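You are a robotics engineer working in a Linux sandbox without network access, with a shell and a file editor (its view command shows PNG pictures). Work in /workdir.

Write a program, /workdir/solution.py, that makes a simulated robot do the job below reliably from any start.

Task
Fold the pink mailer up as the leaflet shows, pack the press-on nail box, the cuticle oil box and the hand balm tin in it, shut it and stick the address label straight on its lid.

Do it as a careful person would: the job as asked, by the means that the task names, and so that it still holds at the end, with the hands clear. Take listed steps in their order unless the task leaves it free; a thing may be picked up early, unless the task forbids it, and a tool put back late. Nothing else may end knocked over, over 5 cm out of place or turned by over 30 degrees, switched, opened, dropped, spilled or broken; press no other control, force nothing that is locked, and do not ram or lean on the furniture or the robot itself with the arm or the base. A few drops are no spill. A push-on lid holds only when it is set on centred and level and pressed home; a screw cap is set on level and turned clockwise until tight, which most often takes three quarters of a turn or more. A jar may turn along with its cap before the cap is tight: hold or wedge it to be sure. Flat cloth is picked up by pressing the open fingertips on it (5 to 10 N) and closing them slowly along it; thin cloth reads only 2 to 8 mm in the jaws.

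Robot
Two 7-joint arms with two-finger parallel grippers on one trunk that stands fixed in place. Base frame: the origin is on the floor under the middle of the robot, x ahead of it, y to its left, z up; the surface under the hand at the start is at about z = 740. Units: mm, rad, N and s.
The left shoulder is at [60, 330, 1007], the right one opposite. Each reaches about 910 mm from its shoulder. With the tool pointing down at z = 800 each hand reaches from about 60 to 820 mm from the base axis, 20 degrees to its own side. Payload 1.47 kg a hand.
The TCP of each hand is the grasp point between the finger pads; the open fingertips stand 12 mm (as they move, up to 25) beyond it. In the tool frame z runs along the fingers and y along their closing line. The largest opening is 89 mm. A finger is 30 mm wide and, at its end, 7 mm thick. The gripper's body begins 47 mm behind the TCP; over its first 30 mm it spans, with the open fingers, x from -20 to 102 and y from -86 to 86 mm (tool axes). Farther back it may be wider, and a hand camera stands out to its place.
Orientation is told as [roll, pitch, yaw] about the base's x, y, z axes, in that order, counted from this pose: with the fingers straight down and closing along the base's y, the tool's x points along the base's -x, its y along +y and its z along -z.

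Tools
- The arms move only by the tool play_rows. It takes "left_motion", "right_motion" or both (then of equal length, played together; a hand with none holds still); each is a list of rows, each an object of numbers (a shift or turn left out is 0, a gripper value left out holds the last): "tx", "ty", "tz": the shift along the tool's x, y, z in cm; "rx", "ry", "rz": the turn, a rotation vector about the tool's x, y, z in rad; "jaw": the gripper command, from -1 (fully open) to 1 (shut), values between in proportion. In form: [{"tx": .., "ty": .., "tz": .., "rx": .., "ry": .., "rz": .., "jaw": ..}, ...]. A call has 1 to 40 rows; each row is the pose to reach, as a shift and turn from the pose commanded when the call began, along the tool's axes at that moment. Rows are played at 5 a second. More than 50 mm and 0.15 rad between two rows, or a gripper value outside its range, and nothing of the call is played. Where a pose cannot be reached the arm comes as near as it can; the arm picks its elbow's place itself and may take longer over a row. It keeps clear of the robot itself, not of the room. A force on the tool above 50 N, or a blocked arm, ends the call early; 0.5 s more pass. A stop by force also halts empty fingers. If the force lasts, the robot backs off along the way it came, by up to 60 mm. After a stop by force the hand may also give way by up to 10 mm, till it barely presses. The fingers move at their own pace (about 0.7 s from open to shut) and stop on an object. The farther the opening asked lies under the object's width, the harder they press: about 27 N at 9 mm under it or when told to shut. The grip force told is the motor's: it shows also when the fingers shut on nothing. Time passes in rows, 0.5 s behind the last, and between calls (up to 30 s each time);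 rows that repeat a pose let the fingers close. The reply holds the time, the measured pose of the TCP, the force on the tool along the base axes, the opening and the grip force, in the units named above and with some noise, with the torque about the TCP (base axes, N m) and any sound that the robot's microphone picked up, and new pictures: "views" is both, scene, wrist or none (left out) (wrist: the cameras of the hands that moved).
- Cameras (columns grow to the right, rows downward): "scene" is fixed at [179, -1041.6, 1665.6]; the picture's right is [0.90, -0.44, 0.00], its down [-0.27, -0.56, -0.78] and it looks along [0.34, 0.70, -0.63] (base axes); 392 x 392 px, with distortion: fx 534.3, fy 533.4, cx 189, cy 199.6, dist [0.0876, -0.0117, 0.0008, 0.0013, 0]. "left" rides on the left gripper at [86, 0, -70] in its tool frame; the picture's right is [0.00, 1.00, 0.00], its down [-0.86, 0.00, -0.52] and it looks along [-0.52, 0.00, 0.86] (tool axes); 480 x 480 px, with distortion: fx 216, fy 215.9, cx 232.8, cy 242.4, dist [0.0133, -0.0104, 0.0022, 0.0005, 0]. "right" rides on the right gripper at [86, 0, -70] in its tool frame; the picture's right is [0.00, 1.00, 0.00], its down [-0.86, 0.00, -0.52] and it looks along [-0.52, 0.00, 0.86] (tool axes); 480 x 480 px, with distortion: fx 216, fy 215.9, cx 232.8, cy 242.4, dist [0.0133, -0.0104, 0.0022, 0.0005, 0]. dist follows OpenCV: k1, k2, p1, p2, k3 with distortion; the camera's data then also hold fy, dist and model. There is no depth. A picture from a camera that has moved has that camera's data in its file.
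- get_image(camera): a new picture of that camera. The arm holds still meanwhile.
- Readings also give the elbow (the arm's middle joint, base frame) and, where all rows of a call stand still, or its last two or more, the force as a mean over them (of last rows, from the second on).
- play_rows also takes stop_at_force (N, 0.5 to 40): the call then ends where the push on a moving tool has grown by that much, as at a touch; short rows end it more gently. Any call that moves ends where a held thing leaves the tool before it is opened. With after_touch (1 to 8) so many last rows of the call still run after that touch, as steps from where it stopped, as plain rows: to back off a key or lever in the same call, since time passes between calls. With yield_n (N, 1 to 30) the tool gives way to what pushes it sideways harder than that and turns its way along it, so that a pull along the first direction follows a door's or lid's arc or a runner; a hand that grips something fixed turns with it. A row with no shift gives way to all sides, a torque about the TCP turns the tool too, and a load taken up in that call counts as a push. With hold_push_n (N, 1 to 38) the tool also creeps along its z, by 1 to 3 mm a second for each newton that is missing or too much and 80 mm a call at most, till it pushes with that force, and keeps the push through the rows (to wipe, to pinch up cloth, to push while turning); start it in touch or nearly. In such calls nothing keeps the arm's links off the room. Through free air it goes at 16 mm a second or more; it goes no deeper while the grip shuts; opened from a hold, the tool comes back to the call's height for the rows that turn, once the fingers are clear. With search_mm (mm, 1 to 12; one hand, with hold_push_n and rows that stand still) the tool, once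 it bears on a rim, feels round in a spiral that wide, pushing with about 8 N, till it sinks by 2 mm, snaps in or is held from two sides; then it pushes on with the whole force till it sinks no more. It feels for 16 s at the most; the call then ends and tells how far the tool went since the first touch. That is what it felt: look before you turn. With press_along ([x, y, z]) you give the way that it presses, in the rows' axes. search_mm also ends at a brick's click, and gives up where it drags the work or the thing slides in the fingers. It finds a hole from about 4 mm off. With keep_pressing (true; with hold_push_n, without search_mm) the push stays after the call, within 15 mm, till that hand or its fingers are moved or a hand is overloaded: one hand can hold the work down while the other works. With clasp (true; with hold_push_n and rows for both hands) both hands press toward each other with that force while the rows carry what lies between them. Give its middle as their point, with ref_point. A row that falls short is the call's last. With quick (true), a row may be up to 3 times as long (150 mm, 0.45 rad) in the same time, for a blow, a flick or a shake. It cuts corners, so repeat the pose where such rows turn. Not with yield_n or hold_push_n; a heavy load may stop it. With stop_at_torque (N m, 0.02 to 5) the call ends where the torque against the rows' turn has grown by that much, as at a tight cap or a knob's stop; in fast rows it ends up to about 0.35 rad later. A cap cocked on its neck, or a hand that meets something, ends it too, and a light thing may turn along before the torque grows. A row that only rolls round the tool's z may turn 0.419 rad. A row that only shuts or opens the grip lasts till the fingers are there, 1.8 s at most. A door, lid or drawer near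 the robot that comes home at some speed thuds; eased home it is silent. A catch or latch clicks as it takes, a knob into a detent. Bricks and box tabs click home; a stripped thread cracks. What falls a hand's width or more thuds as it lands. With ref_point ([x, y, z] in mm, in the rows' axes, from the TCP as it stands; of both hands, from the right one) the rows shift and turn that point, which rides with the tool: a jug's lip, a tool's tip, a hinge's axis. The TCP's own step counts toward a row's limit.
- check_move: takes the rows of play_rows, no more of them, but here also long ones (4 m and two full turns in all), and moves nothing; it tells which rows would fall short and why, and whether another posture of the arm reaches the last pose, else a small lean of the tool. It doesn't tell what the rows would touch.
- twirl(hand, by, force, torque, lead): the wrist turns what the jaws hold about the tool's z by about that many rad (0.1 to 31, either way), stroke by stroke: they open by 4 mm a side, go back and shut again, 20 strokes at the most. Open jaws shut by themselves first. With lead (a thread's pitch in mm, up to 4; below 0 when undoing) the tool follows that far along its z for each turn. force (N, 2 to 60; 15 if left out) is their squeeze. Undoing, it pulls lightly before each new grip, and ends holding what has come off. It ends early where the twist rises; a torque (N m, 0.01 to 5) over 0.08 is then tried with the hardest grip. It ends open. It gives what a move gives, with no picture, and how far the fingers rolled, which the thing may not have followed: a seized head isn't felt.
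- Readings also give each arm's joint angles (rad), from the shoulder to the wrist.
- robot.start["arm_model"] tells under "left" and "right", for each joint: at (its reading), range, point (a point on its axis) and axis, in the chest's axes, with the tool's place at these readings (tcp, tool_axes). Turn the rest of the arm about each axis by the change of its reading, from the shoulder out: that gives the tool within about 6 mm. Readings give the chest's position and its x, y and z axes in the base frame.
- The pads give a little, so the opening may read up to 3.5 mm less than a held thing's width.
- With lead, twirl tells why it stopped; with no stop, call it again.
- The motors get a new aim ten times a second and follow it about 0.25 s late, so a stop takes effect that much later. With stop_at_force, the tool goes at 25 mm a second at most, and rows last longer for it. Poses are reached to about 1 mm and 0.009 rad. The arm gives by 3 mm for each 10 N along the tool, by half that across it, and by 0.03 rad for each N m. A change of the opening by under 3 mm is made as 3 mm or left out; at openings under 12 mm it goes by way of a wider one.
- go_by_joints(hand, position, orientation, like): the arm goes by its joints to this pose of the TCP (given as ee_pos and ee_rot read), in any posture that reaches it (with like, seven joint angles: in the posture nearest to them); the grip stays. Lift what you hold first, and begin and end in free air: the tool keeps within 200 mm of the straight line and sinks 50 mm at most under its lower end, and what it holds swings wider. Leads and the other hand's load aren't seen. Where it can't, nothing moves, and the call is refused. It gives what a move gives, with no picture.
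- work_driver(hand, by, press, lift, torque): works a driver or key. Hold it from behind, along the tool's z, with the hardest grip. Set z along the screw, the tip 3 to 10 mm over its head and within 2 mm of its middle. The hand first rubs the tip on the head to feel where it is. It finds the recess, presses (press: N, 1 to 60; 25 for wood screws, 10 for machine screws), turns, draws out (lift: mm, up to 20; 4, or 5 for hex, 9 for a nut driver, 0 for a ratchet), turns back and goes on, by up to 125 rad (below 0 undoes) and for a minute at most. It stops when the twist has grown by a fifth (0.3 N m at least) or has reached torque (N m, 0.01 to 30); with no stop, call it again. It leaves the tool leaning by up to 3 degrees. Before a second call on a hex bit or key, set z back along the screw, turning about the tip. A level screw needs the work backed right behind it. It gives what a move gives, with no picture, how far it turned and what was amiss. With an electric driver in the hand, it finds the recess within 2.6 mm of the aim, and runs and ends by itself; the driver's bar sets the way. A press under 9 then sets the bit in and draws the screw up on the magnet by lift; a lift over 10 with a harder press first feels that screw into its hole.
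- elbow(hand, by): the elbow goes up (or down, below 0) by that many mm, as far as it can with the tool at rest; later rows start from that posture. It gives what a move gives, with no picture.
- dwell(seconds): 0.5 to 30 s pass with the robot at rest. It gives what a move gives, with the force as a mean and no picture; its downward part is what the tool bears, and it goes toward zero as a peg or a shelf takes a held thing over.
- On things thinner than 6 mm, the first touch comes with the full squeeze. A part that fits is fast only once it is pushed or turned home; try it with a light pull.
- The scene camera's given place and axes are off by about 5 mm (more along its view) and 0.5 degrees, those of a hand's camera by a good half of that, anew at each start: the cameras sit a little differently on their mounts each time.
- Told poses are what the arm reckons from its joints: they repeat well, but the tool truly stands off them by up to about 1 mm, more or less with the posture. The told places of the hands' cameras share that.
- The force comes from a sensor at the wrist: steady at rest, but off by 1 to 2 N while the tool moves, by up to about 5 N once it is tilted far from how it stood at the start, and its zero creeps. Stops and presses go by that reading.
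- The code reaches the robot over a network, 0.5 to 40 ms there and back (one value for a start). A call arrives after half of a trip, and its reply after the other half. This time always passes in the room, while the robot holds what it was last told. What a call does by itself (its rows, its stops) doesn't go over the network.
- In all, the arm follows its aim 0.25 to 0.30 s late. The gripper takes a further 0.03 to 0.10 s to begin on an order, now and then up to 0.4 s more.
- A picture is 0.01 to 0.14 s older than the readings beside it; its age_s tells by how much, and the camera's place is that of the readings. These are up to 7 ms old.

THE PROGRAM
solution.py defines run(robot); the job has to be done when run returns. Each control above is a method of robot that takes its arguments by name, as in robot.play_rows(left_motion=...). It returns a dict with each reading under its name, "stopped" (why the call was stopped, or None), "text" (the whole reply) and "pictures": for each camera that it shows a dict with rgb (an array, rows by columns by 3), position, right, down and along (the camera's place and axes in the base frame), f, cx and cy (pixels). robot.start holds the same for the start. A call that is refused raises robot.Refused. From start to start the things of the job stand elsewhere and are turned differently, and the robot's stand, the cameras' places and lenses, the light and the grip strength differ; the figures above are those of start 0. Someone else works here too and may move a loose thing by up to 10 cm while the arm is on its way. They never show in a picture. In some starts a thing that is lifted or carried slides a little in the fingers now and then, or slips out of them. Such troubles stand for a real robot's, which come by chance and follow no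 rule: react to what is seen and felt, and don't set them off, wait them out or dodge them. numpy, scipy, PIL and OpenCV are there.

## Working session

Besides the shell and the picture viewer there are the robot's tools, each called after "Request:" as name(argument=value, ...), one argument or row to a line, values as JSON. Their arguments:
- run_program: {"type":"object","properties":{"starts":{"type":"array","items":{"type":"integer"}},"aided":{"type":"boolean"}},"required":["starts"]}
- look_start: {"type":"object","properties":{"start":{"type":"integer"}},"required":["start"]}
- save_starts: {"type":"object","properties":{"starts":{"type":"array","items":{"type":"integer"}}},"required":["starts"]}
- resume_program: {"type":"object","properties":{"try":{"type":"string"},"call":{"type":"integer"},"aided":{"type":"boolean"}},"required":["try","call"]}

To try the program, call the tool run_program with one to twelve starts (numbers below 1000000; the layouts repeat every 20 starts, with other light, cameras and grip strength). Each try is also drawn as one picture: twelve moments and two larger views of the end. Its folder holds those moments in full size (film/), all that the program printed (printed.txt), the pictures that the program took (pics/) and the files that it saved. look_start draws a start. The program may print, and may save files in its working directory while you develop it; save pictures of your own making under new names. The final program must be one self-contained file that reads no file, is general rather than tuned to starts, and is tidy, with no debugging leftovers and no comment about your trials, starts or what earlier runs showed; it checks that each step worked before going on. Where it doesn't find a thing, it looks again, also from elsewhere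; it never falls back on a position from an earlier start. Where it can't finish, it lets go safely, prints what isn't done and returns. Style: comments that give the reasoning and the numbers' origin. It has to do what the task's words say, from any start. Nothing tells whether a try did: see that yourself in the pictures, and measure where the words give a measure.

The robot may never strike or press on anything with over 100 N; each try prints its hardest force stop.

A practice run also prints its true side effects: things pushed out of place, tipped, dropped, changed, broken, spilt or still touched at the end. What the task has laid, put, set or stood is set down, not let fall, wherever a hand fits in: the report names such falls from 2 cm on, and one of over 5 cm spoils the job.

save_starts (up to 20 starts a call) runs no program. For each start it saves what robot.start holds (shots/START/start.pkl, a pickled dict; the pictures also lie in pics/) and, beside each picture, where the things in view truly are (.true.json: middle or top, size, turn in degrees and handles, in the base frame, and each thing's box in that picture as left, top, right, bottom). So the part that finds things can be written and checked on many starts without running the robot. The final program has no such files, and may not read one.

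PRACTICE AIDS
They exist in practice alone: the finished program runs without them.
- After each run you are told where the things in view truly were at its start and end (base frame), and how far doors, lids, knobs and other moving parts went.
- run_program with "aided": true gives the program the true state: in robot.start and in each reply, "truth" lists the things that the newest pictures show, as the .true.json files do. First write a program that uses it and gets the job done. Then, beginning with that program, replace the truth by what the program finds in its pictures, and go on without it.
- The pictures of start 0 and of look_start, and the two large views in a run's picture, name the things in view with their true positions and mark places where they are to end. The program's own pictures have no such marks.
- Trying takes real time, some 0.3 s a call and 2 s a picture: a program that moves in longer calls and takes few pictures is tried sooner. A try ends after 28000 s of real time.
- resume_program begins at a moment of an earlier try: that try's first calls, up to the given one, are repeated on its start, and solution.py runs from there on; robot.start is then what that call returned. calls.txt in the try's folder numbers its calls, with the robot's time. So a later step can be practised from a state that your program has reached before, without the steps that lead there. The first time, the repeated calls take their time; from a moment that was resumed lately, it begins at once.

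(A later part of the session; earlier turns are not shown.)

```bash
cd /workdir && cat src/b_vision.py src/c_models.py src/d_bench.py
```

```text
# ---------------------------------------------------------------- seeing
# Everything is found the same way. A model is a dict of numbers that a `shape` turns into flat
# faces, with their corners counter-clockwise as seen from outside. It is laid over the hand cameras'
# pictures: first coarsely by its colour, then to a fraction of a pixel by its outline on the table.

class Colour(NamedTuple):
    """A range of hue in degrees with the least saturation; no hue at all stands for white."""
    low: Optional[float] = None
    high: Optional[float] = None
    saturation: float = 0.0


WOOD, WHITE = Colour(18, 37, 0.3), Colour()
PINK, PURPLE = Colour(-18, 17, 0.16), Colour(-110, -35, 0.22)
YELLOW, TEAL = Colour(36, 60, 0.52), Colour(135, 200, 0.2)


class View:
    """One picture of a hand camera. `mount` is that camera's shift (mm) and turn (degrees) from
    its told place, in its own axes; all views of one camera share the array."""

    def __init__(self, picture, mount):
        self.camera, self.mount = picture, mount
        self.position = np.asarray(picture["position"], float)
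        self.axes = np.array([picture["right"], picture["down"], picture["along"]], float)
        self.rgb = cv2.GaussianBlur(np.asarray(picture["rgb"], np.float32), (0, 0), 0.7)
        self.rgb[int(picture["cy"] + 0.69 * picture["f"]):] = 1     # the gripper's own white body
        r, g, b = self.rgb.transpose(2, 0, 1)
        self.chroma = r - (g + b) / 2 + 0.866j * (g - b)
        self.hue = np.degrees(np.angle(self.chroma))
        self.value = self.rgb.max(2)
        self.saturation = 1 - self.rgb.min(2) / np.maximum(self.value, 1)

    def mask(self, colour):
        if colour.low is None:
            return (self.saturation < 0.24) & (self.value > 0.62 * np.percentile(self.value, 99.5))
        return (((self.hue - colour.low) % 360 < colour.high - colour.low)
                & (self.saturation > colour.saturation) & (self.value > 50))

    def votes(self, colour):
        """1 on the colour, -1 on the table, 0 on whatever may hide either."""
        return np.where(self.mask(colour), 1.0, -1.0 * self.mask(WOOD))

    def contrast(self, colour, region):
        """A picture that is low on the thing and high beside it. For a coloured thing it is the
        part of each pixel's colour across the thing's own hue: zero on the thing, on its grey cut
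        edges and under glare, whatever the light."""
        if colour.low is None:
            return -self.rgb[..., 2]
        own = np.angle(self.chroma[region].sum())
        return (self.chroma * np.exp(-1j * own)).imag * np.sign(np.sin(np.radians(28) - own))

    def project(self, points):
        q = (points - self.position) @ self.axes.T
        q = q @ cv2.Rodrigues(np.radians(self.mount[3:]))[0].T + self.mount[:3]
        x, y = (q[:, :2] / np.maximum(q[:, 2:], 15)).T
        k1, k2, p1, p2, k3 = self.camera["dist"]
        r2 = np.minimum(x * x + y * y, 2.5)              # the lens formula holds only in the picture
        radial = 1 + r2 * (k1 + r2 * (k2 + r2 * k3))
        xc, yc = np.clip(x, -1.3, 1.3), np.clip(y, -1.3, 1.3)
        xd = x * radial + 2 * p1 * xc * yc + p2 * (r2 + 2 * xc * xc)
        yd = y * radial + 2 * p2 * xc * yc + p1 * (r2 + 2 * yc * yc)
        f = self.camera["f"]
        return np.c_[f * xd + self.camera["cx"], self.camera.get("fy", f) * yd + self.camera["cy"]]

    def on_plane(self, image, centre, height, half, cell):
        """`image` as it lies on a level plane: rows along x, columns along y, 0 where unseen."""
        steps = np.arange(-half, half + 1) * cell
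        x, y = np.meshgrid(centre[0] + steps, centre[1] + steps, indexing="ij")
        points = np.c_[x.ravel(), y.ravel(), np.full(x.size, height)]
        return sample(image, self.project(points).reshape(*x.shape, 2))

    def sees(self, face):
        return np.cross(face, np.roll(face, -1, 0)).sum(0) @ (self.position - face[0]) > 0

    def silhouette(self, faces):
        mask = np.zeros(self.value.shape, np.uint8)
        for face in filter(self.sees, faces):
            cv2.fillPoly(mask, [np.round(self.project(face) * 16).astype(np.int32)], 1, shift=4)
        return mask


def sample(image, pixels):
    pixels = pixels.astype(np.float32)
    return cv2.remap(image.astype(np.float32), pixels[..., 0], pixels[..., 1], cv2.INTER_LINEAR)


def search(views, shape, model, colour, height, span, yaws, cell=3.0):
    """Slide and turn the model over the plane at `height`. Returns the best model and its score:
    1 if the colour fills its silhouette and there is none around it."""
    centre, best = (model["x"], model["y"]), (-1.0, model)
    corners = np.vstack(shape(model))
    own = int((np.hypot(*(corners[:, :2] - centre).T).max() + 25) / cell)
    half = own + int(span / cell)
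    votes = np.array([view.on_plane(view.votes(colour), centre, height, half, cell) for view in views])
    seen = votes.sum(0) / np.maximum(np.abs(votes).sum(0), len(views) ** 0.5)
    eye = views[0].position
    for yaw in yaws:
        inside = np.zeros((2 * own + 1, 2 * own + 1), np.uint8)
        for face in shape({**model, "yaw": yaw}):
            flat = eye + (face - eye) * ((height - eye[2]) / np.minimum(face[:, 2:] - eye[2], -20))
            cv2.fillPoly(inside, [np.round((flat[:, :2] - centre) / cell + own)[:, ::-1].astype(np.int32)], 1)
        ring = cv2.dilate(inside, np.ones((9, 9), np.uint8)) - inside
        weights = (inside / inside.sum() - ring / ring.sum()).astype(np.float32) / 2
        _, score, _, (j, i) = cv2.minMaxLoc(cv2.matchTemplate(seen, weights, cv2.TM_CCORR))
        if score > best[0]:
            best = score, {**model, "yaw": yaw, "x": centre[0] + (i + own - half) * cell,
                           "y": centre[1] + (j + own - half) * cell}
    return best[1], best[0]


def edge_points(faces, spacing):
    """Points along all edges, as a matrix that makes them from the corners, and one for the edges."""
    rows, first = [], 0
    for face in faces:
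        for i, length in enumerate(np.linalg.norm(np.roll(face, -1, 0) - face, axis=1)):
            n = int(length / spacing + 0.7)
            rows += [(first + i, first + (i + 1) % len(face), (k + 0.5) / n) for k in range(n)]
        first += len(face)
    a, b, t = np.array(rows).T
    start, end = np.eye(first)[a.astype(int)], np.eye(first)[b.astype(int)]
    return start + (end - start) * t[:, None], end - start


def find_outline(view, faces, mix, edges, colour, reach):
    """Look up to `reach` pixels to both sides of the model's outline for the true one. Returns which
    edge points have a match, the outward normals and the matches in the picture."""
    corners = np.vstack(faces)
    points = mix @ corners
    pixels = view.project(points)
    along = view.project(points + 0.01 * edges @ corners) - pixels
    normals = along[:, ::-1] * (1, -1) / np.maximum(np.linalg.norm(along, axis=1), 1e-9)[:, None]
    silhouette, own = view.silhouette(faces), view.mask(colour)
    cover = sample(silhouette, pixels[:, None] + vec(-1.8, 1.8)[:, None] * normals[:, None])
    normals *= np.where(cover[:, :1] > cover[:, 1:], 1, -1)
    in_sight = mix @ np.repeat([view.sees(face) for face in faces], [len(face) for face in faces]) > 0.5
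    in_sight &= (pixels.min(1) > reach + 5) & (pixels.max(1) < len(own) - reach - 5)
    chosen = np.flatnonzero(in_sight & (np.abs(cover[:, 0] - cover[:, 1]) > 0.8))
    if not len(chosen) or not (own & (silhouette > 0)).any():
        return chosen[:0], normals[:0], pixels[:0]
    steps = np.arange(-reach - 6, reach + 6.1, 0.5)
    lines = pixels[chosen, None] + steps[:, None] * normals[chosen, None]
    level = sample(view.contrast(colour, own & (silhouette > 0)), lines)
    inner = sample(own, lines) > 0.5
    outer = sample(~own if colour.low is None else view.mask(WOOD) & ~own, lines) > 0.5

    def beside(a, by):
        return a[:, 12 + by:len(steps) - 12 + by]

    # An edge has the thing within 6 pixels on one side and the table on the other. The fingers and
    # the other hand are neither, so what they hide drops out.
    rise = (beside(level, 2) - beside(level, -2)) * (beside(outer, 5) & beside(outer, 8)
                                                     & (beside(inner, -5) | beside(inner, -11)))
    peak = rise.argmax(1)
    near = np.take_along_axis(np.gradient(level, axis=1), peak[:, None] + np.arange(8, 17), 1)
    near = np.maximum(near - 0.25 * near.max(1, keepdims=True), 0) + 1e-9
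    offset = steps[peak + 12] + near @ np.arange(-4, 5) / near.sum(1) / 2
    found = rise.max(1) > 3
    chosen = chosen[found]
    return chosen, normals[chosen], pixels[chosen] + offset[found, None] * normals[chosen]


def fit(views, shape, model, free, colour, mounts=(), spacing=6.0, reaches=(10, 6, 3, 2, 2)):
    """Fit the numbers named in `free` (name: how far off it may be), and the given camera mounts,
    to the outline. Returns the model and the length of outline, in mm a view, that agrees with it."""
    names = list(free)
    spread = np.r_[list(free.values()), [2, 2, 4, 0.3, 0.3, 0.3] * len(mounts)]
    prior = np.r_[[model[name] for name in names], np.zeros(6 * len(mounts))]
    x = np.concatenate([prior[:len(names)], *mounts])

    def applied(x):
        for mount, values in zip(mounts, x[len(names):].reshape(-1, 6)):
            mount[:] = values
        return {**model, **dict(zip(names, x))}

    def misses(x):
        corners = np.vstack(shape(applied(x)))
        return np.concatenate([((view.project(mix[chosen] @ corners) - pixels) * normals).sum(1)
                               for view, (chosen, normals, pixels) in zip(views, matches)])

    mix, edges = edge_points(shape(model), spacing)
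    for reach in reaches:
        faces = shape(applied(x))
        matches = [find_outline(view, faces, mix, edges, colour, reach) for view in views]
        miss = misses(x)
        slopes = np.array([(misses(x + 0.01 * row) - miss) / 0.01 for row in np.eye(len(x))]).T
        step = np.zeros(len(x))
        for scale in np.linspace(reach, 0.2 * reach + 0.2, 6):
            # Neighbouring points share their errors, so each counts as if 2 pixels uncertain.
            weights = 0.25 / (1 + ((miss + slopes @ step) / scale) ** 2)
            step = -np.linalg.solve(slopes.T * weights @ slopes + np.diag(spread ** -2.0),
                                    slopes.T @ (weights * miss) + (x - prior) / spread ** 2)
        x = x + step
    agreeing = (np.abs(misses(x)) < 1.0).sum()
    return applied(x), agreeing * spacing / len(views)


def likeness(views, faces, colour):
    """How well a silhouette and the patch of that colour under it agree: 1 at best. Walls in deep
    shade take on the table's colour, so only wood in the light counts against it. White may run on
    into glare or the robot's own arm, so it counts only near by."""
    both = either = 0
    for view in views:
        silhouette, own, wood = view.silhouette(faces) > 0, view.mask(colour), view.mask(WOOD)
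        _, patches = cv2.connectedComponents(own.astype(np.uint8))
        own = np.isin(patches, patches[silhouette & own])
        if colour is WHITE:
            own &= cv2.dilate(silhouette.astype(np.uint8), np.ones((11, 11), np.uint8)) > 0
        lit = wood & (view.value > 0.75 * np.median(np.append(view.value[wood], 0)))
        both, either = both + (own & silhouette).sum(), either + (own | silhouette & lit).sum()
    return both / max(either, 1)


# ---------------------------------------------------------------- the things
# The mailer's frame: origin on the table under the middle of its floor, u to the right, v towards
# the lid, w up. Sizes are those of the flat blank; creases turn about the middle of the card.

CARD = 2.6
MID = CARD / 2
WALL_V, BACK_V, LID_V = 59.0, 118.0, 232.0       # creases: front and back wall, lid, tuck flap
EAR_U, WING_U = 94.8, 87.5                       # creases of the ears and of the lid's wings
OUTER_U, TOP_U, INNER_U = 98.2, 157.4, 164.0     # the three creases of a double side wall
FRONT, BACK = -1, 1                              # the sign of v at that end

EAR = [(EAR_U, 61.2), (147, 61.2), (150, 64), (150, 100.3), (124.5, 113.9), (EAR_U, 116.3)]
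WING = [(WING_U, 120), (100, 124), (114, 134), (126.3, 149), (137, 168), (137, 208.7), (WING_U, 226)]
FLAP = [(82.6, LID_V), (82.6, 268), (77, 278.5), (66, 285.5)]
INNER = [(INNER_U, 56.2), (221.3, 53.7), (221.3, 41), (224, 39), (224, 21), (221.3, 19)]
FLAT = {"front": 0.0, "back": 0.0, "lid": 0.0, "flap": 0.0,
        **{(part, side): 0.0 for part in ("front ear", "back ear", "outer", "top", "inner", "wing")
           for side in NAME}}


def frame_of(model):
    return Frame((model["x"], model["y"], model["z"]), model["yaw"])


def mailer_shape(model):
    """Both faces of every panel, for a model with the mailer's place and its creases' angles. The
    cut edges are left out: they show the brown flutes and pass for the table."""
    faces = []

    def panel(parent, axis, through, deg, outline):
        R, point = rot(axis, deg), vec(*through, MID)
        placed = parent[0] @ R, parent[0] @ (point - R @ point) + parent[1]
        turn = int(np.sign(cv2.contourArea(np.float32(outline), oriented=True)))
        for w, corners in ((0, outline[::-turn]), (CARD, outline[::turn])):
            faces.append(np.c_[corners, np.full(len(corners), w)] @ placed[0].T + placed[1])
        return placed

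    def strip(u0, u1, v0, v1):
        return np.array([(u0, v0), (u1, v0), (u1, v1), (u0, v1)], float)

    frame = frame_of(model)
    floor = panel((frame.R, frame.origin), Z, (0, 0), 0, strip(-OUTER_U, OUTER_U, -WALL_V, WALL_V))
    front = panel(floor, -X, (0, -WALL_V), model["front"], strip(-EAR_U, EAR_U, -BACK_V, -WALL_V))
    back = panel(floor, X, (0, WALL_V), model["back"], strip(-EAR_U, EAR_U, WALL_V, BACK_V))
    lid = panel(back, X, (0, BACK_V), model["lid"], strip(-WING_U, WING_U, BACK_V, LID_V))
    panel(lid, X, (0, LID_V), model["flap"], np.r_[FLAP, FLAP[::-1] * vec(-1, 1)])
    for s in NAME:
        up, mirror = -s * Y, vec(s, 1)
        outer = panel(floor, up, (s * OUTER_U, 0), model["outer", s], strip(OUTER_U, TOP_U, -60.3, 60.3) * mirror)
        top = panel(outer, up, (s * TOP_U, 0), model["top", s], strip(TOP_U, INNER_U, -56.2, 56.2) * mirror)
        panel(top, up, (s * INNER_U, 0), model["inner", s], np.r_[INNER, INNER[::-1] * vec(1, -1)] * mirror)
        panel(front, up, (s * EAR_U, 0), model["front ear", s], EAR * vec(s, -1))
        panel(back, up, (s * EAR_U, 0), model["back ear", s], EAR * mirror)
        panel(lid, up, (s * WING_U, 0), model["wing", s], WING * mirror)
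    return faces


class Block(NamedTuple):
    """A thing that is an upright prism of one colour; its long side is its u axis."""
    name: str
    colour: Colour
    length: float
    width: float
    height: float
    round: bool = False

    def outline(self):
        if self.round:
            return np.c_[cos_sin(np.arange(0, 360, 18))] * self.width / 2
        return vec((1, 1), (-1, 1), (-1, -1), (1, -1)) * (self.length / 2, self.width / 2)

    def shape(self, model):
        frame = frame_of(model)
        foot = self.outline() @ frame.R[:, :2].T + frame.origin
        top = foot + Z * self.height
        sides = [vec(foot[i - 1], foot[i], top[i], top[i - 1]) for i in range(len(foot))]
        return [top] + (sides if self.height else [])

    def border(self, model):
        """Points all round its top."""
        top = self.shape(model)[0]
        return edge_points([top], 5)[0] @ top


NAILS = Block("press-on nail box", PURPLE, 85, 52, 17)
OIL = Block("cuticle oil box", YELLOW, 80, 26, 20)
TIN = Block("hand balm tin", TEAL, 50, 50, 18, round=True)
GOODS = NAILS, OIL, TIN
LABEL = Block("address label", WHITE, 96, 64, 0)
FEEDER = Block("label feeder", None, 120, 118, 75)
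FEEDER_BEHIND = 51.0                             # from the label's middle to the feeder's


# ---------------------------------------------------------------- the bench

# The wrist's yaw, and how far ahead of, beside and above the blank's middle the hands look from.
SURVEY = [(25, 40, 150, 270), (110, 0, 175, 200), (190, -40, 150, 270), (270, 0, 150, 170), (280, 40, 110, 280)]


class Bench:
    """What is known of the table and the things on it, and the looking that keeps it up to date."""

    def __init__(self, robot):
        self.robot, self.arms = robot, Arms(robot)
        self.mounts = {side: np.zeros(6) for side in NAME}
        # Until the blank has been seen: the middle of the room that both hands reach.
        self.mailer = {**FLAT, "x": 520.0, "y": 0.0, "z": 740.0, "yaw": -90.0}
        self.edge, self.things, self.holder, self.packed = None, {}, None, []

    @property
    def box(self):
        return frame_of(self.mailer)

    def locked(self, side):
        return self.mailer["inner", side] > 90

    def look(self, *sides):
        return [View(self.robot.get_image(camera=NAME[side])["pictures"][NAME[side]], self.mounts[side])
                for side in sides]

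    def survey(self):
        """Find the blank, the table's edge and the other things, and calibrate both cameras.
        Seen with the wrist turned four ways and from two heights, the blank's known outline tells
        each camera's error from the blank's own place and from the height of the table."""
        def coarsely(views):
            model, score = search(views, mailer_shape, self.mailer, PINK, self.mailer["z"], 320,
                                  range(-150, -29, 4), cell=4)
            self.mailer = model if score > 0.6 else self.mailer

        coarsely([View(self.robot.start["pictures"][NAME[side]], self.mounts[side]) for side in NAME])
        missing = ["flat mailer"]
        for extra in (0, 30, 60):
            views, x, y = [], min(self.mailer["x"], 520), np.clip(self.mailer["y"], -120, 120)
            for yaw, ahead, aside, height in SURVEY:
                place = vec(x + ahead, y, self.mailer["z"] + height + extra)
                self.arms.fly({s: Pose(place - s * aside * Y, upright(s, yaw), 60) for s in NAME})
                for side in NAME:
                    self.arms.turn(side, yaw)
                views += self.look(LEFT, RIGHT)
            coarsely(views)
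            model, agreeing = fit(views, mailer_shape, self.mailer, dict(x=10, y=10, z=1, yaw=5), PINK,
                                  list(self.mounts.values()))
            if agreeing > 600:
                self.mailer, self.edge = model, table_edge(views, model)
                # The search covers all that the right hand reaches for the label, the left for the goods.
                for block, u in ((LABEL, 320), *((good, -280) for good in GOODS)):
                    x, y, z = self.box.point(u, 50, FEEDER.height * (block is LABEL))
                    self.things[block] = dict(x=x, y=y, z=z, yaw=-90.0)
                missing = [block.name for block in self.things if not self.find(block, views, 300)]
                if not missing:
                    return
        raise Trouble(f"not found: {', '.join(missing)}")

    def find(self, block, views, span):
        """Look for a thing up to `span` from where it was last seen, and tell if it is there."""
        model = self.things[block]
        yaws = [0] if block.round else range(-180, 0, 10)
        model, _ = search(views, block.shape, model, block.colour, model["z"] + block.height, span, yaws)
        model, agreeing = fit(views, block.shape, model, dict(x=10, y=10, yaw=10), block.colour, spacing=4)
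        found = agreeing > 0.3 * block.length and likeness(views, block.shape(model), block.colour) > 0.6
        if found:
            self.things[block] = model
        return found

    def see_mailer(self, sides, angles=None):
        """Measure the mailer's place and the named creases (name: how far off it may be)."""
        views, free = self.look(*sides), {"x": 5, "y": 5, "yaw": 3, **(angles or {})}
        for attempt in range(3):
            model, agreeing = fit(views, mailer_shape, self.mailer, free, PINK)
            if likeness(views, mailer_shape(model), PINK) > 0.85 and agreeing > 150:
                self.mailer = model
                return views
            # It isn't where it was left: search around, and then once more with new pictures.
            views = self.look(*sides) if attempt else views
            yaws = self.mailer["yaw"] + np.arange(-44, 45, 4)
            self.mailer, _ = search(views[:1], mailer_shape, self.mailer, PINK, self.mailer["z"], 130, yaws)
        raise Trouble("the mailer does not look as it should")

    def see_afresh(self):
        """Measure the mailer without relying on where it was, or on how its walls and lid stood."""
        views, yaws = self.look(LEFT, RIGHT), self.mailer["yaw"] + np.arange(-44, 45, 4)
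        self.mailer, _ = search(views[:1], mailer_shape, self.mailer, PINK, self.mailer["z"], 130, yaws)
        loose = ["lid"] if self.locked(LEFT) else ["back", "front", "lid"]
        loose += [("outer", side) for side in NAME if self.mailer["back ear", side] and not self.locked(side)]
        self.try_angles(views, loose)
        self.see_mailer([LEFT, RIGHT], dict.fromkeys(loose, 10))

    def try_angles(self, views, names):
        """Find these creases' angles to 10 degrees, one after the other, wherever they stand."""
        for name in names:
            self.mailer = max(({**self.mailer, name: float(deg)} for deg in range(90, -11, -10)),
                              key=lambda model: likeness(views, mailer_shape(model), PINK))

    def clear_hands(self):
        """Set down what is carried, let go of everything and wait beside the mailer."""
        arms, carrier = self.arms, self.arms.carrying
        arms.carrying = self.holder = None
        with suppress(Trouble, self.robot.Refused):
            if carrier:
                arms.move(carrier, arms.at[carrier].raised(self.mailer["z"] - arms.at[carrier].p[2]), stop_at_force=3)
        for side in NAME:
            with suppress(Trouble, self.robot.Refused):
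                if arms.at[side].p[2] < self.mailer["z"] + 190:
                    arms.grip(side, min(arms.gap(side) + 22, OPEN), rows=4)
                    arms.move(side, arms.at[side].backed(70))
                self.hover(side, 270)

    def hover(self, side, yaw, gap=OPEN, spread=False):
        """Wait above the table, well beside the mailer: when the arm is put in order the hand swings
        by up to 90 mm inwards and 50 down, and its camera must still clear the lid."""
        now = self.arms.yaw(side)
        on_the_way = yaw if abs(now - yaw) < 90 else np.clip(now, 25, 280)
        self.arms.fly({side: Pose(self.box.point(side * 290, -30, 255), upright(side, on_the_way), gap)})
        self.arms.turn(side, yaw, spread)

    def inspect(self, side, yaw, angles, spread=False, out=140):
        """Bring that hand's camera close and measure the mailer with both cameras."""
        if abs(self.arms.yaw(side) - yaw) > 45 or not self.arms.in_order(side, spread):
            self.hover(side, yaw, spread=spread)
        self.arms.fly({side: Pose(self.box.point(side * out, -20, 210), upright(side, yaw), OPEN)})
        return self.see_mailer([side, -side], angles)

    def roomiest(self, body, xs, wish, tall=(), low=()):
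        """Where to put the mailer, square to the robot. The rectangles (u0, u1, v0, v1) of its `body`
        must keep off everything on the way there; of the room for the hands, `low` must be clear of
        everything and `tall` of the feeder. A nudge does the goods no harm, so they count less; with
        room to spare, the place nearest to `wish` wins."""
        places = np.stack(np.meshgrid(xs, np.arange(-220, 221, 5.0)), -1).reshape(-1, 2)
        cost = 0.003 * ((places - wish) ** 2).sum(1)
        now, label = self.box, frame_of(self.things[LABEL])
        feeder = dict(zip("xyz", label.point(0, FEEDER_BEHIND, -FEEDER.height)), yaw=label.yaw)
        for block, model in {**self.things, FEEDER: feeder}.items():
            points, depths = block.border(model)[:, :2], []
            for t in (0.25, 0.5, 0.75, 1):
                offsets = points - (now.origin[:2] * (1 - t) + places * t)[:, None]
                u, v = (offsets @ rot(Z, now.yaw * (1 - t) - 90 * t)[:2, :2]).T
                room = [] if t < 1 else [*low] if block in GOODS else [*low, *tall]
                depths += [np.min([u - u0, u1 - u, v - v0, v1 - v], 0).max(0) for u0, u1, v0, v1 in body + room]
            cost += (0.1 if block in GOODS else 1.0) * np.maximum(np.max(depths, 0) + 15, 0) ** 2
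        return Frame((*places[cost.argmin()], self.mailer["z"]), -90)

    def slide(self, side, goal):
        """Slide the mailer to `goal` with the hand that grips it, 1 mm up so that it doesn't bind."""
        pose = goal(self.box.local(self.arms.at[side]))
        self.arms.move(side, self.arms.at[side].raised(1), pose.raised(1), pose, step=20)
        self.mailer.update(x=goal.origin[0], y=goal.origin[1], yaw=goal.yaw)


def table_edge(views, blank):
    """The x of the table's front edge: where, before the blank, the dull floor turns to strongly
    coloured wood. Edges down on the floor shift from view to view, so only this one adds up."""
    centre, half, cell, rise = (blank["x"] - 170, blank["y"]), 100, 2.0, 0
    for view in views:
        wood, colour, pink = (view.on_plane(image, centre, blank["z"], half, cell)
                              for image in (view.mask(WOOD), np.abs(view.chroma), view.mask(PINK)))
        step = (colour[3:] - colour[:-3]) / np.maximum(colour[3:], 30)
        rise += ((step > 0.25) & (wood[3:] > 0.9) & (colour[:-3] > 0) & (pink[:-3] < 0.5)).sum(1) * cell
    best = rise.argmax()
    near = np.abs(np.arange(len(rise)) - best) < 5
    if rise[best] < max(500, 1.5 * rise[~near].max()):
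        raise Trouble("the table's edge was not found")
    return float(centre[0] + (np.average(np.flatnonzero(near), weights=rise[near]) + 1.5 - half) * cell)
```

```bash
cd /workdir && cat src/e_fold.py
```

```text
# ---------------------------------------------------------------- folding the tray
# A crease that is bent and let go keeps only about 0.57 of (bend - 10 degrees), so every panel is
# bent far past the angle at which it is to stay. All poses are worked out in the mailer's frame.

HELD_CARD = (1.5, 5.0)                           # the opening with one layer of card in the jaws
HELD_SIDE = (7.0, 12.0)                          # and with the three layers of a rolled side wall
LID_AT = vec(0, 61.0, 60.3)                      # the lid's foot, with the back wall upright
FLAPS = [(-223, 223, -60, 60)]                   # room that the side panels take while they lie flat
WALLED = FLAPS + [(-150, 150, 60, 110)]          # with the back wall, its ears and the wings' feet
BLANK = FLAPS + [(-150, 150, -118, 118), (-136, 136, 118, 225), (-83, 83, 225, 283)]
# Corners of the shut fingers' end, from its middle: the pads, and the ribs on their backs.
FINGER_END = np.array([(i * x, j * y, z) for x, y, z in ((15, 6, 0), (8, 12.6, -7.5))
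                       for i in (-1, 1) for j in (-1, 1)])


def holds(arms, side, limits=HELD_CARD):
    return limits[0] < arms.gap(side) < limits[1]


def against(point, normal, R):
    """Shut fingers that just touch the face of the card whose middle is at `point`."""
    return tips_at(point + normal * (MID + (-(FINGER_END @ R.T) @ normal).max()), R, 0)


def push_to_edge(bench):
    """Flat card can't be picked off the table, so slide the blank until its front wall overhangs
    the edge by 34 mm. Fingertips pressed on it slip as readily as it does; instead they stand on the
    table in the two corners behind the side panels, which also turns it square."""
    arms = bench.arms

    def behind(frame, room, w):
        # The lean lifts the cameras over the feeder.
        return {s: arms.eased(s, frame(tips_at((s * 174, 62 + room, w), aim((s * 0.12, 0, -1), s * X), 0)))
                for s in NAME}

    def paths(*stops):
        return {s: [stop[s] for stop in stops] for s in NAME}

    for attempt in range(6):
        box, goal = bench.box, bench.roomiest(BLANK, [bench.edge + 84], (0, bench.mailer["y"]))
        shift, turn = goal.origin - box.origin, goal.yaw - box.yaw
        if shift[0] > -6 and abs(turn) < 4:
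            return
        arms.fly(behind(box, 8, 120))
        bench.see_mailer([LEFT, RIGHT])
        if np.linalg.norm(bench.box.origin - box.origin) > 5:
            continue
        arms.play(paths(behind(box, 8, 3.5)))
        n = int(np.hypot(np.linalg.norm(shift), 3 * turn) / 8) + 2
        way = [behind(Frame(box.origin + shift * t, box.yaw + turn * t), 0, 2.5) for t in np.linspace(0, 1, n)]
        arms.play(paths(*[behind(box, 8, 2.5)] * 4, *way, way[-1]), hold_push_n=4)
        arms.play(paths(behind(goal, 5, 10), behind(goal, 5, 120)))
        bench.mailer.update(x=goal.origin[0], y=goal.origin[1], yaw=goal.yaw)
        bench.see_mailer([LEFT, RIGHT])
    raise Trouble("the blank could not be slid to the table's edge")


def wall_grip(side, wall, gap):
    """Jaws 24 mm deep astride the front wall, which stands at `wall` degrees. The hand tilts 20 degrees
    to its own side, so that both hands fit on the wall."""
    c, s = cos_sin(wall)
    w = max(MID + WALL_V * s - 24, 10)
    return tips_at((side * 31, -WALL_V - c * (WALL_V + w / s) / 2, w), aim((-side * 0.364, 0, -1), side * X), gap)


def take_wall(bench, side):
    """Grip the front wall from above and free the other hand. The closing jaws draw the wall upright,
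    and rise with its edge, which would stick on the pad."""
    arms = bench.arms
    if bench.holder == side:
        return
    bench.inspect(side, 270, {"front": 25})
    box, wall = bench.box, min(bench.mailer["front"], 90)
    if wall < 25:
        raise Trouble("the front wall does not stand up")
    arms.fly({side: box(wall_grip(side, wall, 70)).backed(60)})
    arms.move(side, *[box(wall_grip(side, wall, gap)) for gap in (70, 55, 40)],
              *[box(wall_grip(side, a, 24 / np.tan(np.radians(a)))) for a in np.linspace(max(wall, 35), 90, 5)],
              *[box(wall_grip(side, 90, 0))] * 2)
    if not holds(arms, side, (1.5, 8)):
        raise Trouble("the front wall could not be gripped")
    if bench.holder:
        let_go(bench, bench.holder)
    else:
        arms.move(side, arms.at[side].raised(-16), step=2, stop_at_force=3)
        arms.ease(side)
    bench.holder, bench.mailer["front"] = side, 88.0


def take_side(bench, side):
    """Grip a rolled side wall from above, unless that hand has kept hold of it."""
    arms = bench.arms
    if bench.holder == side:
        return
    bench.inspect(side, 25, {"lid": 4}, spread=True)
    pose = bench.box(tips_at((side * EAR_U, -15, 30), aim(-Z, -Y), 0))
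    arms.fly({side: pose.raised(70).opened(36)})
    arms.move(side, pose.opened(36))
    arms.grip(side, 0)
    if not holds(arms, side, HELD_SIDE):
        raise Trouble(f"the {NAME[side]} wall could not be gripped")
    bench.holder = side


def let_go(bench, side):
    bench.arms.grip(side, 25, rows=4)
    bench.arms.move(side, bench.arms.at[side].backed(70))


def pin(bench, side, u, v):
    """Hold the card down with the shut fingertips, leaning out of the other hand's way."""
    pose = bench.arms.eased(side, bench.box(tips_at((u, v, 12), aim((-0.4 * side, -0.3, -1), side * X), 0)))
    bench.arms.fly({side: pose.raised(35)})
    bench.arms.move(side, pose)
    bench.arms.press(side, 25, keep=True)


def wall_push(side, u, wall):
    """Shut fingers under the front wall, 40 mm from its crease. They lean by 32 degrees, so up to
    58 the wall's edge rides on them, and from there on their tips push its face."""
    c, s = cos_sin(wall)
    along, outward = vec(0, -c, s), vec(0, -s, -c)
    crease, R = vec(u, -WALL_V, MID), aim((0, np.tan(np.radians(32)), -1), -side * X)
    if wall > 58:
        return against(crease + along * 40, outward, R)
    back = np.cross(X, R[:, 2])
    return tips_at(crease + along * 58.5 + outward * MID - back * 12.6 + R[:, 2] * 30, R, 0)


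def raise_front_wall(bench):
    """One hand pins the floor. The other reaches under the overhanging wall and pushes it over to
    135 degrees, which leaves it at 65. Then it can be taken from above."""
    arms = bench.arms
    if bench.mailer["front"] > 30:
        return take_wall(bench, LEFT)
    push_to_edge(bench)
    # The farther hand pushes, on the far part of the wall: a nearer arm would have to fold up.
    # The pin stands in line with the push, or the blank would turn about it.
    box, side = bench.box, LEFT if bench.mailer["y"] < 0 else RIGHT
    u = np.clip(box.origin[1] - side * 60, -60, 60)
    under = box(wall_push(side, u, -10))
    bench.hover(side, 90, 0)
    pin(bench, -side, u, 35)
    arms.fly({side: under.shifted(box.way(0, -40, 70))})
    path = [box(wall_push(side, u, a)) for a in (*range(-10, 136, 5), 135, *range(120, 59, -15))]
    arms.move(side, under.shifted(box.way(0, -30, 0)), *path, path[-1].backed(70))
    arms.move(-side, arms.at[-side].backed(50))
    for hand in (side, -side):
        bench.hover(hand, 270)
    bench.mailer["front"] = 65.0
    take_wall(bench, LEFT)


def crease_back_wall(bench):
    """The long lid hangs on the back wall and would give first, so the crease is made from the other
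    side: the lid is pinned and the floor swung over the back wall by the front wall, to 145 degrees,
    where the ears meet the side panels. Set down again, the wall stands at about 60 degrees."""
    arms = bench.arms
    take_wall(bench, LEFT)
    bench.see_mailer([RIGHT, LEFT], {"front": 5})
    grip = bench.box.local(arms.at[LEFT]).turned(-X, vec(0, -WALL_V, MID), 90 - bench.mailer["front"])
    # Near enough for the hand to reach over, with the crease on the table and clear of the leaflet.
    x = np.clip(400, bench.edge - 40, bench.edge + 20)
    here = bench.roomiest(BLANK, [x], (x, np.clip(bench.mailer["y"], -60, 20)), tall=[(-223, 223, 60, 165)])

    def swung(box, floor, wall, lift=0.0):
        return box(grip.turned(-X, vec(0, -WALL_V, MID), wall - 90)
                   .turned(-X, vec(0, WALL_V, MID), floor)).raised(lift)

    def wall(floor):
        return np.interp(floor, (0, 100, 145), (90, -10, -25))      # keeps the hand nearly upright

    bench.slide(LEFT, here)
    # From 25 degrees on, a lid that an earlier swing has left standing lies low enough to be pinned.
    arms.move(LEFT, *[swung(here, a, wall(a)) for a in range(5, 26, 5)])
    pin(bench, RIGHT, 60, 180)
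    arms.move(LEFT, *[swung(here, a, wall(a)) for a in range(30, 121, 5)])
    # Past the upright the crease can no longer skid through under the hand, and the pin can go.
    away = arms.at[RIGHT].backed(30)
    arms.move(RIGHT, away, away.shifted(here.way(150, -20, 120)))
    arms.move(LEFT, *[swung(here, a, wall(a), -1) for a in (*range(125, 146, 5), 145, 145)])
    arms.move(LEFT, *[swung(here, a, wall(a), (145 - a) / 6) for a in range(140, 94, -5)],
              *[swung(here, a, max(-10, 90 - 1.25 * a), min(8, a / 10)) for a in range(90, -1, -5)])
    bench.mailer["back"] = 60.0
    if not holds(arms, LEFT):
        raise Trouble("the front wall slipped out of the fingers")
    bench.slide(LEFT, place_for_ears(bench, LEFT))
    bench.inspect(RIGHT, 270, {"back": 10, "lid": 4, "front": 4})
    if bench.mailer["back"] < 50:
        raise Trouble("the back wall does not stand up")


def tray_xs(bench):
    """From where the whole floor lies on the table to a little behind that."""
    return bench.edge + np.arange(65, 131, 5.0)


def place_for_ears(bench, side):
    """The right hand needs room by the feeder; the left one for getting under the left panel later."""
    if side == RIGHT:
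        return bench.roomiest(WALLED, tray_xs(bench), (450, -40), tall=[(0, 290, -110, 90), (0, 265, 90, 145)])
    return bench.roomiest(WALLED, tray_xs(bench), (450, -80), low=[(-255, 0, -40, 10)])


def ear_push(side, end, wall, ear, lean, out=34, up=22, forward=0):
    """Shut fingers behind the ear of that wall, `out` from its crease and `up` along the wall."""
    c, s = cos_sin(wall)
    along, inward = vec(0, end * c, s), vec(0, -end * s, c)
    c, s = cos_sin(ear)
    point = vec(side * EAR_U, end * WALL_V, MID) + along * up + (side * X * c + inward * s) * out
    R = aim(-Z - side * X * np.tan(np.radians(lean)) + Y * np.tan(np.radians(forward)), -Y)
    return against(point, side * X * s - inward * c, R)


def fold_ears(bench, side):
    """Sweep both ears of one side round to 170 degrees, which leaves them at about 85. The hand
    comes back the same way, so that it doesn't brush them open."""
    arms = bench.arms
    take_wall(bench, -side)
    bench.slide(-side, place_for_ears(bench, side))
    bench.inspect(side, 25, {"back": 5, "lid": 4, "front": 4}, spread=True)
    box, wall = bench.box, bench.mailer["back"]
    sweep = (*range(-10, 171, 12), 170, *range(150, 69, -20))

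    def front(ear):
        return arms.eased(side, box(ear_push(side, FRONT, 90, ear, 15)))

    def back(ear):
        # The hand starts out sideways to get in under the wing, and ends leaning away from the lid.
        return box(ear_push(side, BACK, wall, ear, np.interp(ear, (45, 100), (40, 15)),
                            np.interp(ear, (0, 60), (42, 34)), np.interp(ear, (0, 60), (22, 18)),
                            np.interp(ear, (45, 100), (0, 10 + max(0, wall - 65)))))

    arms.fly({side: front(-20).raised(70)})
    arms.move(side, front(-20), *map(front, sweep), front(70).raised(60))
    beside = back(-15).shifted(box.way(side * 32, 0, 25))
    arms.move(side, beside.shifted(box.way(0, -60, 30)), beside, back(-15))
    arms.move(side, *map(back, sweep), back(70).shifted(box.way(side * 30, -30, 60)))
    bench.mailer.update({("front ear", side): 85.0, ("back ear", side): 85.0})
    arms.fly({side: Pose(box.point(side * 235, -20, 210), upright(side, 25), OPEN)})


def square_walls(bench):
    """A side panel only rolls over ears whose walls stand upright, so the right hand must hold both
    walls at once, by the tips of both right ears. Pulled upright and let go, the back wall stops 10
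    degrees higher than before, and then the tips are just near enough for one grip. Pushed down, the
    pads slide on the front ear and take the back ear along."""
    arms = bench.arms
    take_wall(bench, LEFT)
    bench.slide(LEFT, place_for_ears(bench, LEFT))
    bench.inspect(RIGHT, 25, {"back": 5, "lid": 4, "front": 4}, spread=True)
    box, leaning = bench.box, bench.mailer["back"]

    def on_back_ear(wall, u, gap):
        return box(tips_at((u, 22, 22), aim((0, 0.3, -1), -Y), gap).turned(X, vec(0, WALL_V, MID), wall - 90))

    def on_tips(u, v, gap, lean=3):
        return box(tips_at((u, v, 28), aim((0, np.tan(np.radians(lean)), -1), -Y), gap))

    closing = np.linspace(EAR_U + 3, EAR_U, 5)
    arms.fly({RIGHT: on_back_ear(leaning, closing[0], 30).backed(55)})
    arms.move(RIGHT, on_back_ear(leaning, closing[0], 30), *[on_back_ear(leaning, u, 0) for u in closing])
    if not holds(arms, RIGHT):
        raise Trouble("the right back ear could not be gripped")
    arms.move(RIGHT, *[on_back_ear(a, EAR_U, 0) for a in (*np.linspace(leaning, 88, 6), 88)])
    arms.move(RIGHT, *[on_back_ear(a, EAR_U, 0) for a in (84, 80, 76, 72, 72)])
    arms.grip(RIGHT, 26, rows=4)
    arms.move(RIGHT, on_tips(closing[0], 6, 26), *[on_tips(u, 6, 0) for u in closing])
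    # Rocking the hand keeps the pads sliding. It follows the ear forward only once that is well down.
    arms.move(RIGHT, *[on_tips(EAR_U, np.interp(row, (6, 14), (6, -1)), 0, lean)
                       for row, lean in enumerate((3, 7, 11, 7) * 4 + (3,))], hold_push_n=38)
    arms.ease(RIGHT)
    if not holds(arms, RIGHT):
        raise Trouble("the right ears could not be gripped")
    let_go(bench, LEFT)
    bench.holder = None
    bench.mailer.update({"back": 89.0, "front": 88.0, ("front ear", RIGHT): 90.0, ("back ear", RIGHT): 90.0})
    bench.try_angles(bench.inspect(LEFT, 25, {"back": 5, "lid": 4}, spread=True), ["front"])
    if bench.mailer["back"] < 84 or bench.mailer["front"] < 60:
        raise Trouble("the walls do not stand upright")
    bench.mailer["front"] = 88.0


def lean_lid_back(bench):
    """A side panel rises only 4 mm in front of the lid's wing, so the lid must not lean forward.
    Pushed back by 20 degrees, it stays at about 5."""
    def at(lid):
        c, s = cos_sin(lid)
        return bench.box(against(LID_AT + vec(-50, -100 * s, 100 * c), -Y, aim((0, 0.25, -1), -Y)))

    bench.arms.fly({LEFT: at(18).raised(30)})
    bench.arms.move(LEFT, *map(at, (18, *range(12, -21, -4), *range(-20, 19, 6))))
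    bench.mailer["lid"] = -5.0


# The fingertips' ways round a side panel: u, w, the hand's lean and its opening. Open fingers give way
# when pushed on their backs, so shut ones first raise the panel and crease its top over the ears.
# Then the outer finger backs the outer wall while the inner one draws the far half down inside.
CREASE = [(206, 9.5, 45, 0), (182, 54, 45, 0), (144, 86, 45, 0), (104, 98, 45, 0), (81, 94, 45, 0),
          (67, 81, 45, 0), (61, 65, 45, 0), (63, 55, 45, 0)]
ROLL = [(175, 62, 52, 46), (94, 68.5, 52, 46), (81.7, 54, 35, 47), (80.4, 40.3, 20, 41), (84, 33, 10, 31),
        (85, 24, 4, 29), (86, 16, 0, 30)]


def roll_side(bench, side):
    """Roll a side panel over the ears until its tabs click into the floor, and keep hold of it."""
    arms = bench.arms
    bench.inspect(side, 25, {"back": 3, "lid": 4, "front": 3}, spread=True)
    box, held = bench.box, arms.at[-side]

    def at(u, w, lean, gap):
        c, s = cos_sin(lean)
        return box(tips_at((side * u, -15, w), aim((-side * s, 0, -c), -Y), gap))

    arms.fly({side: at(262, 90, 45, 0)})
    if not bench.mailer["top", side]:
        # The other hand tips the tray by 5.5 degrees: the panel's end rises 30 mm, room for the fingers.
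        tipped = held.turned(box.way(0, -side, 0), box.point(-side * OUTER_U, 0, 0), 5.5)
        arms.play({side: [at(262, 60, 45, 0), at(226, 9.5, 45, 0), at(*CREASE[0]), at(*CREASE[0])],
                   -side: [tipped, tipped, tipped, held]})
        arms.move(side, *[at(*key) for key in (*between(CREASE, 3), CREASE[-1], *CREASE[:1:-1])], at(175, 80, 52, 0))
    bench.mailer.update({("outer", side): 50.0, ("top", side): 50.0, ("inner", side): 40.0})
    arms.heard = ""
    for attempt in range(3):
        arms.move(side, *[at(*key) for key in (ROLL[0], *between(ROLL, 4))])
        # Two pinches bend the inner wall home, and its tabs catch in their slots. A push on the
        # wall's top seats them.
        for u in (EAR_U - 5, EAR_U):
            arms.move(side, *[at(u, 14, 0, 0)] * 8, *[at(u, 14, 0, 36)] * 5)
        arms.move(side, at(EAR_U, 90, 0, 36), *[at(EAR_U, 90, 0, 0)] * 3, at(EAR_U, 70, 0, 0))
        arms.press(side, 15)
        arms.move(side, at(EAR_U, 90, 0, 0), *[at(EAR_U, 90, 0, 36)] * 2)
        if "click" in arms.heard:
            break
        arms.move(side, at(EAR_U, 130, 0, 46), at(190, 120, 52, 46))
    else:
        raise Trouble(f"the {NAME[side]} wall did not lock")
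    bench.mailer.update({("outer", side): 90.0, ("top", side): 87.0, ("inner", side): 93.0,
                         ("front ear", side): 90.0, ("back ear", side): 90.0})
    arms.move(side, at(EAR_U, 30, 0, 36))
    arms.grip(side, 0)
    if not holds(arms, side, HELD_SIDE):
        raise Trouble(f"the {NAME[side]} wall could not be gripped")
    arms.grip(-side, 30, rows=4)
    arms.move(-side, arms.at[-side].raised(85))
    bench.holder = side


def fold_right_ears(bench):
    fold_ears(bench, RIGHT)


def fold_left_ears(bench):
    fold_ears(bench, LEFT)


def roll_left_side(bench):
    if not bench.locked(LEFT):
        square_walls(bench)
        lean_lid_back(bench)
        roll_side(bench, LEFT)


def roll_right_side(bench):
    if bench.locked(RIGHT):
        return
    take_side(bench, LEFT)
    # The right hand works from far out, so it needs room beside or before the feeder.
    bench.slide(LEFT, bench.roomiest([(-100, 223, -60, 60)], tray_xs(bench), (450, 40),
                                     tall=[(0, 370, -130, 45)], low=[(0, 255, -60, 60)]))
    roll_side(bench, RIGHT)
```

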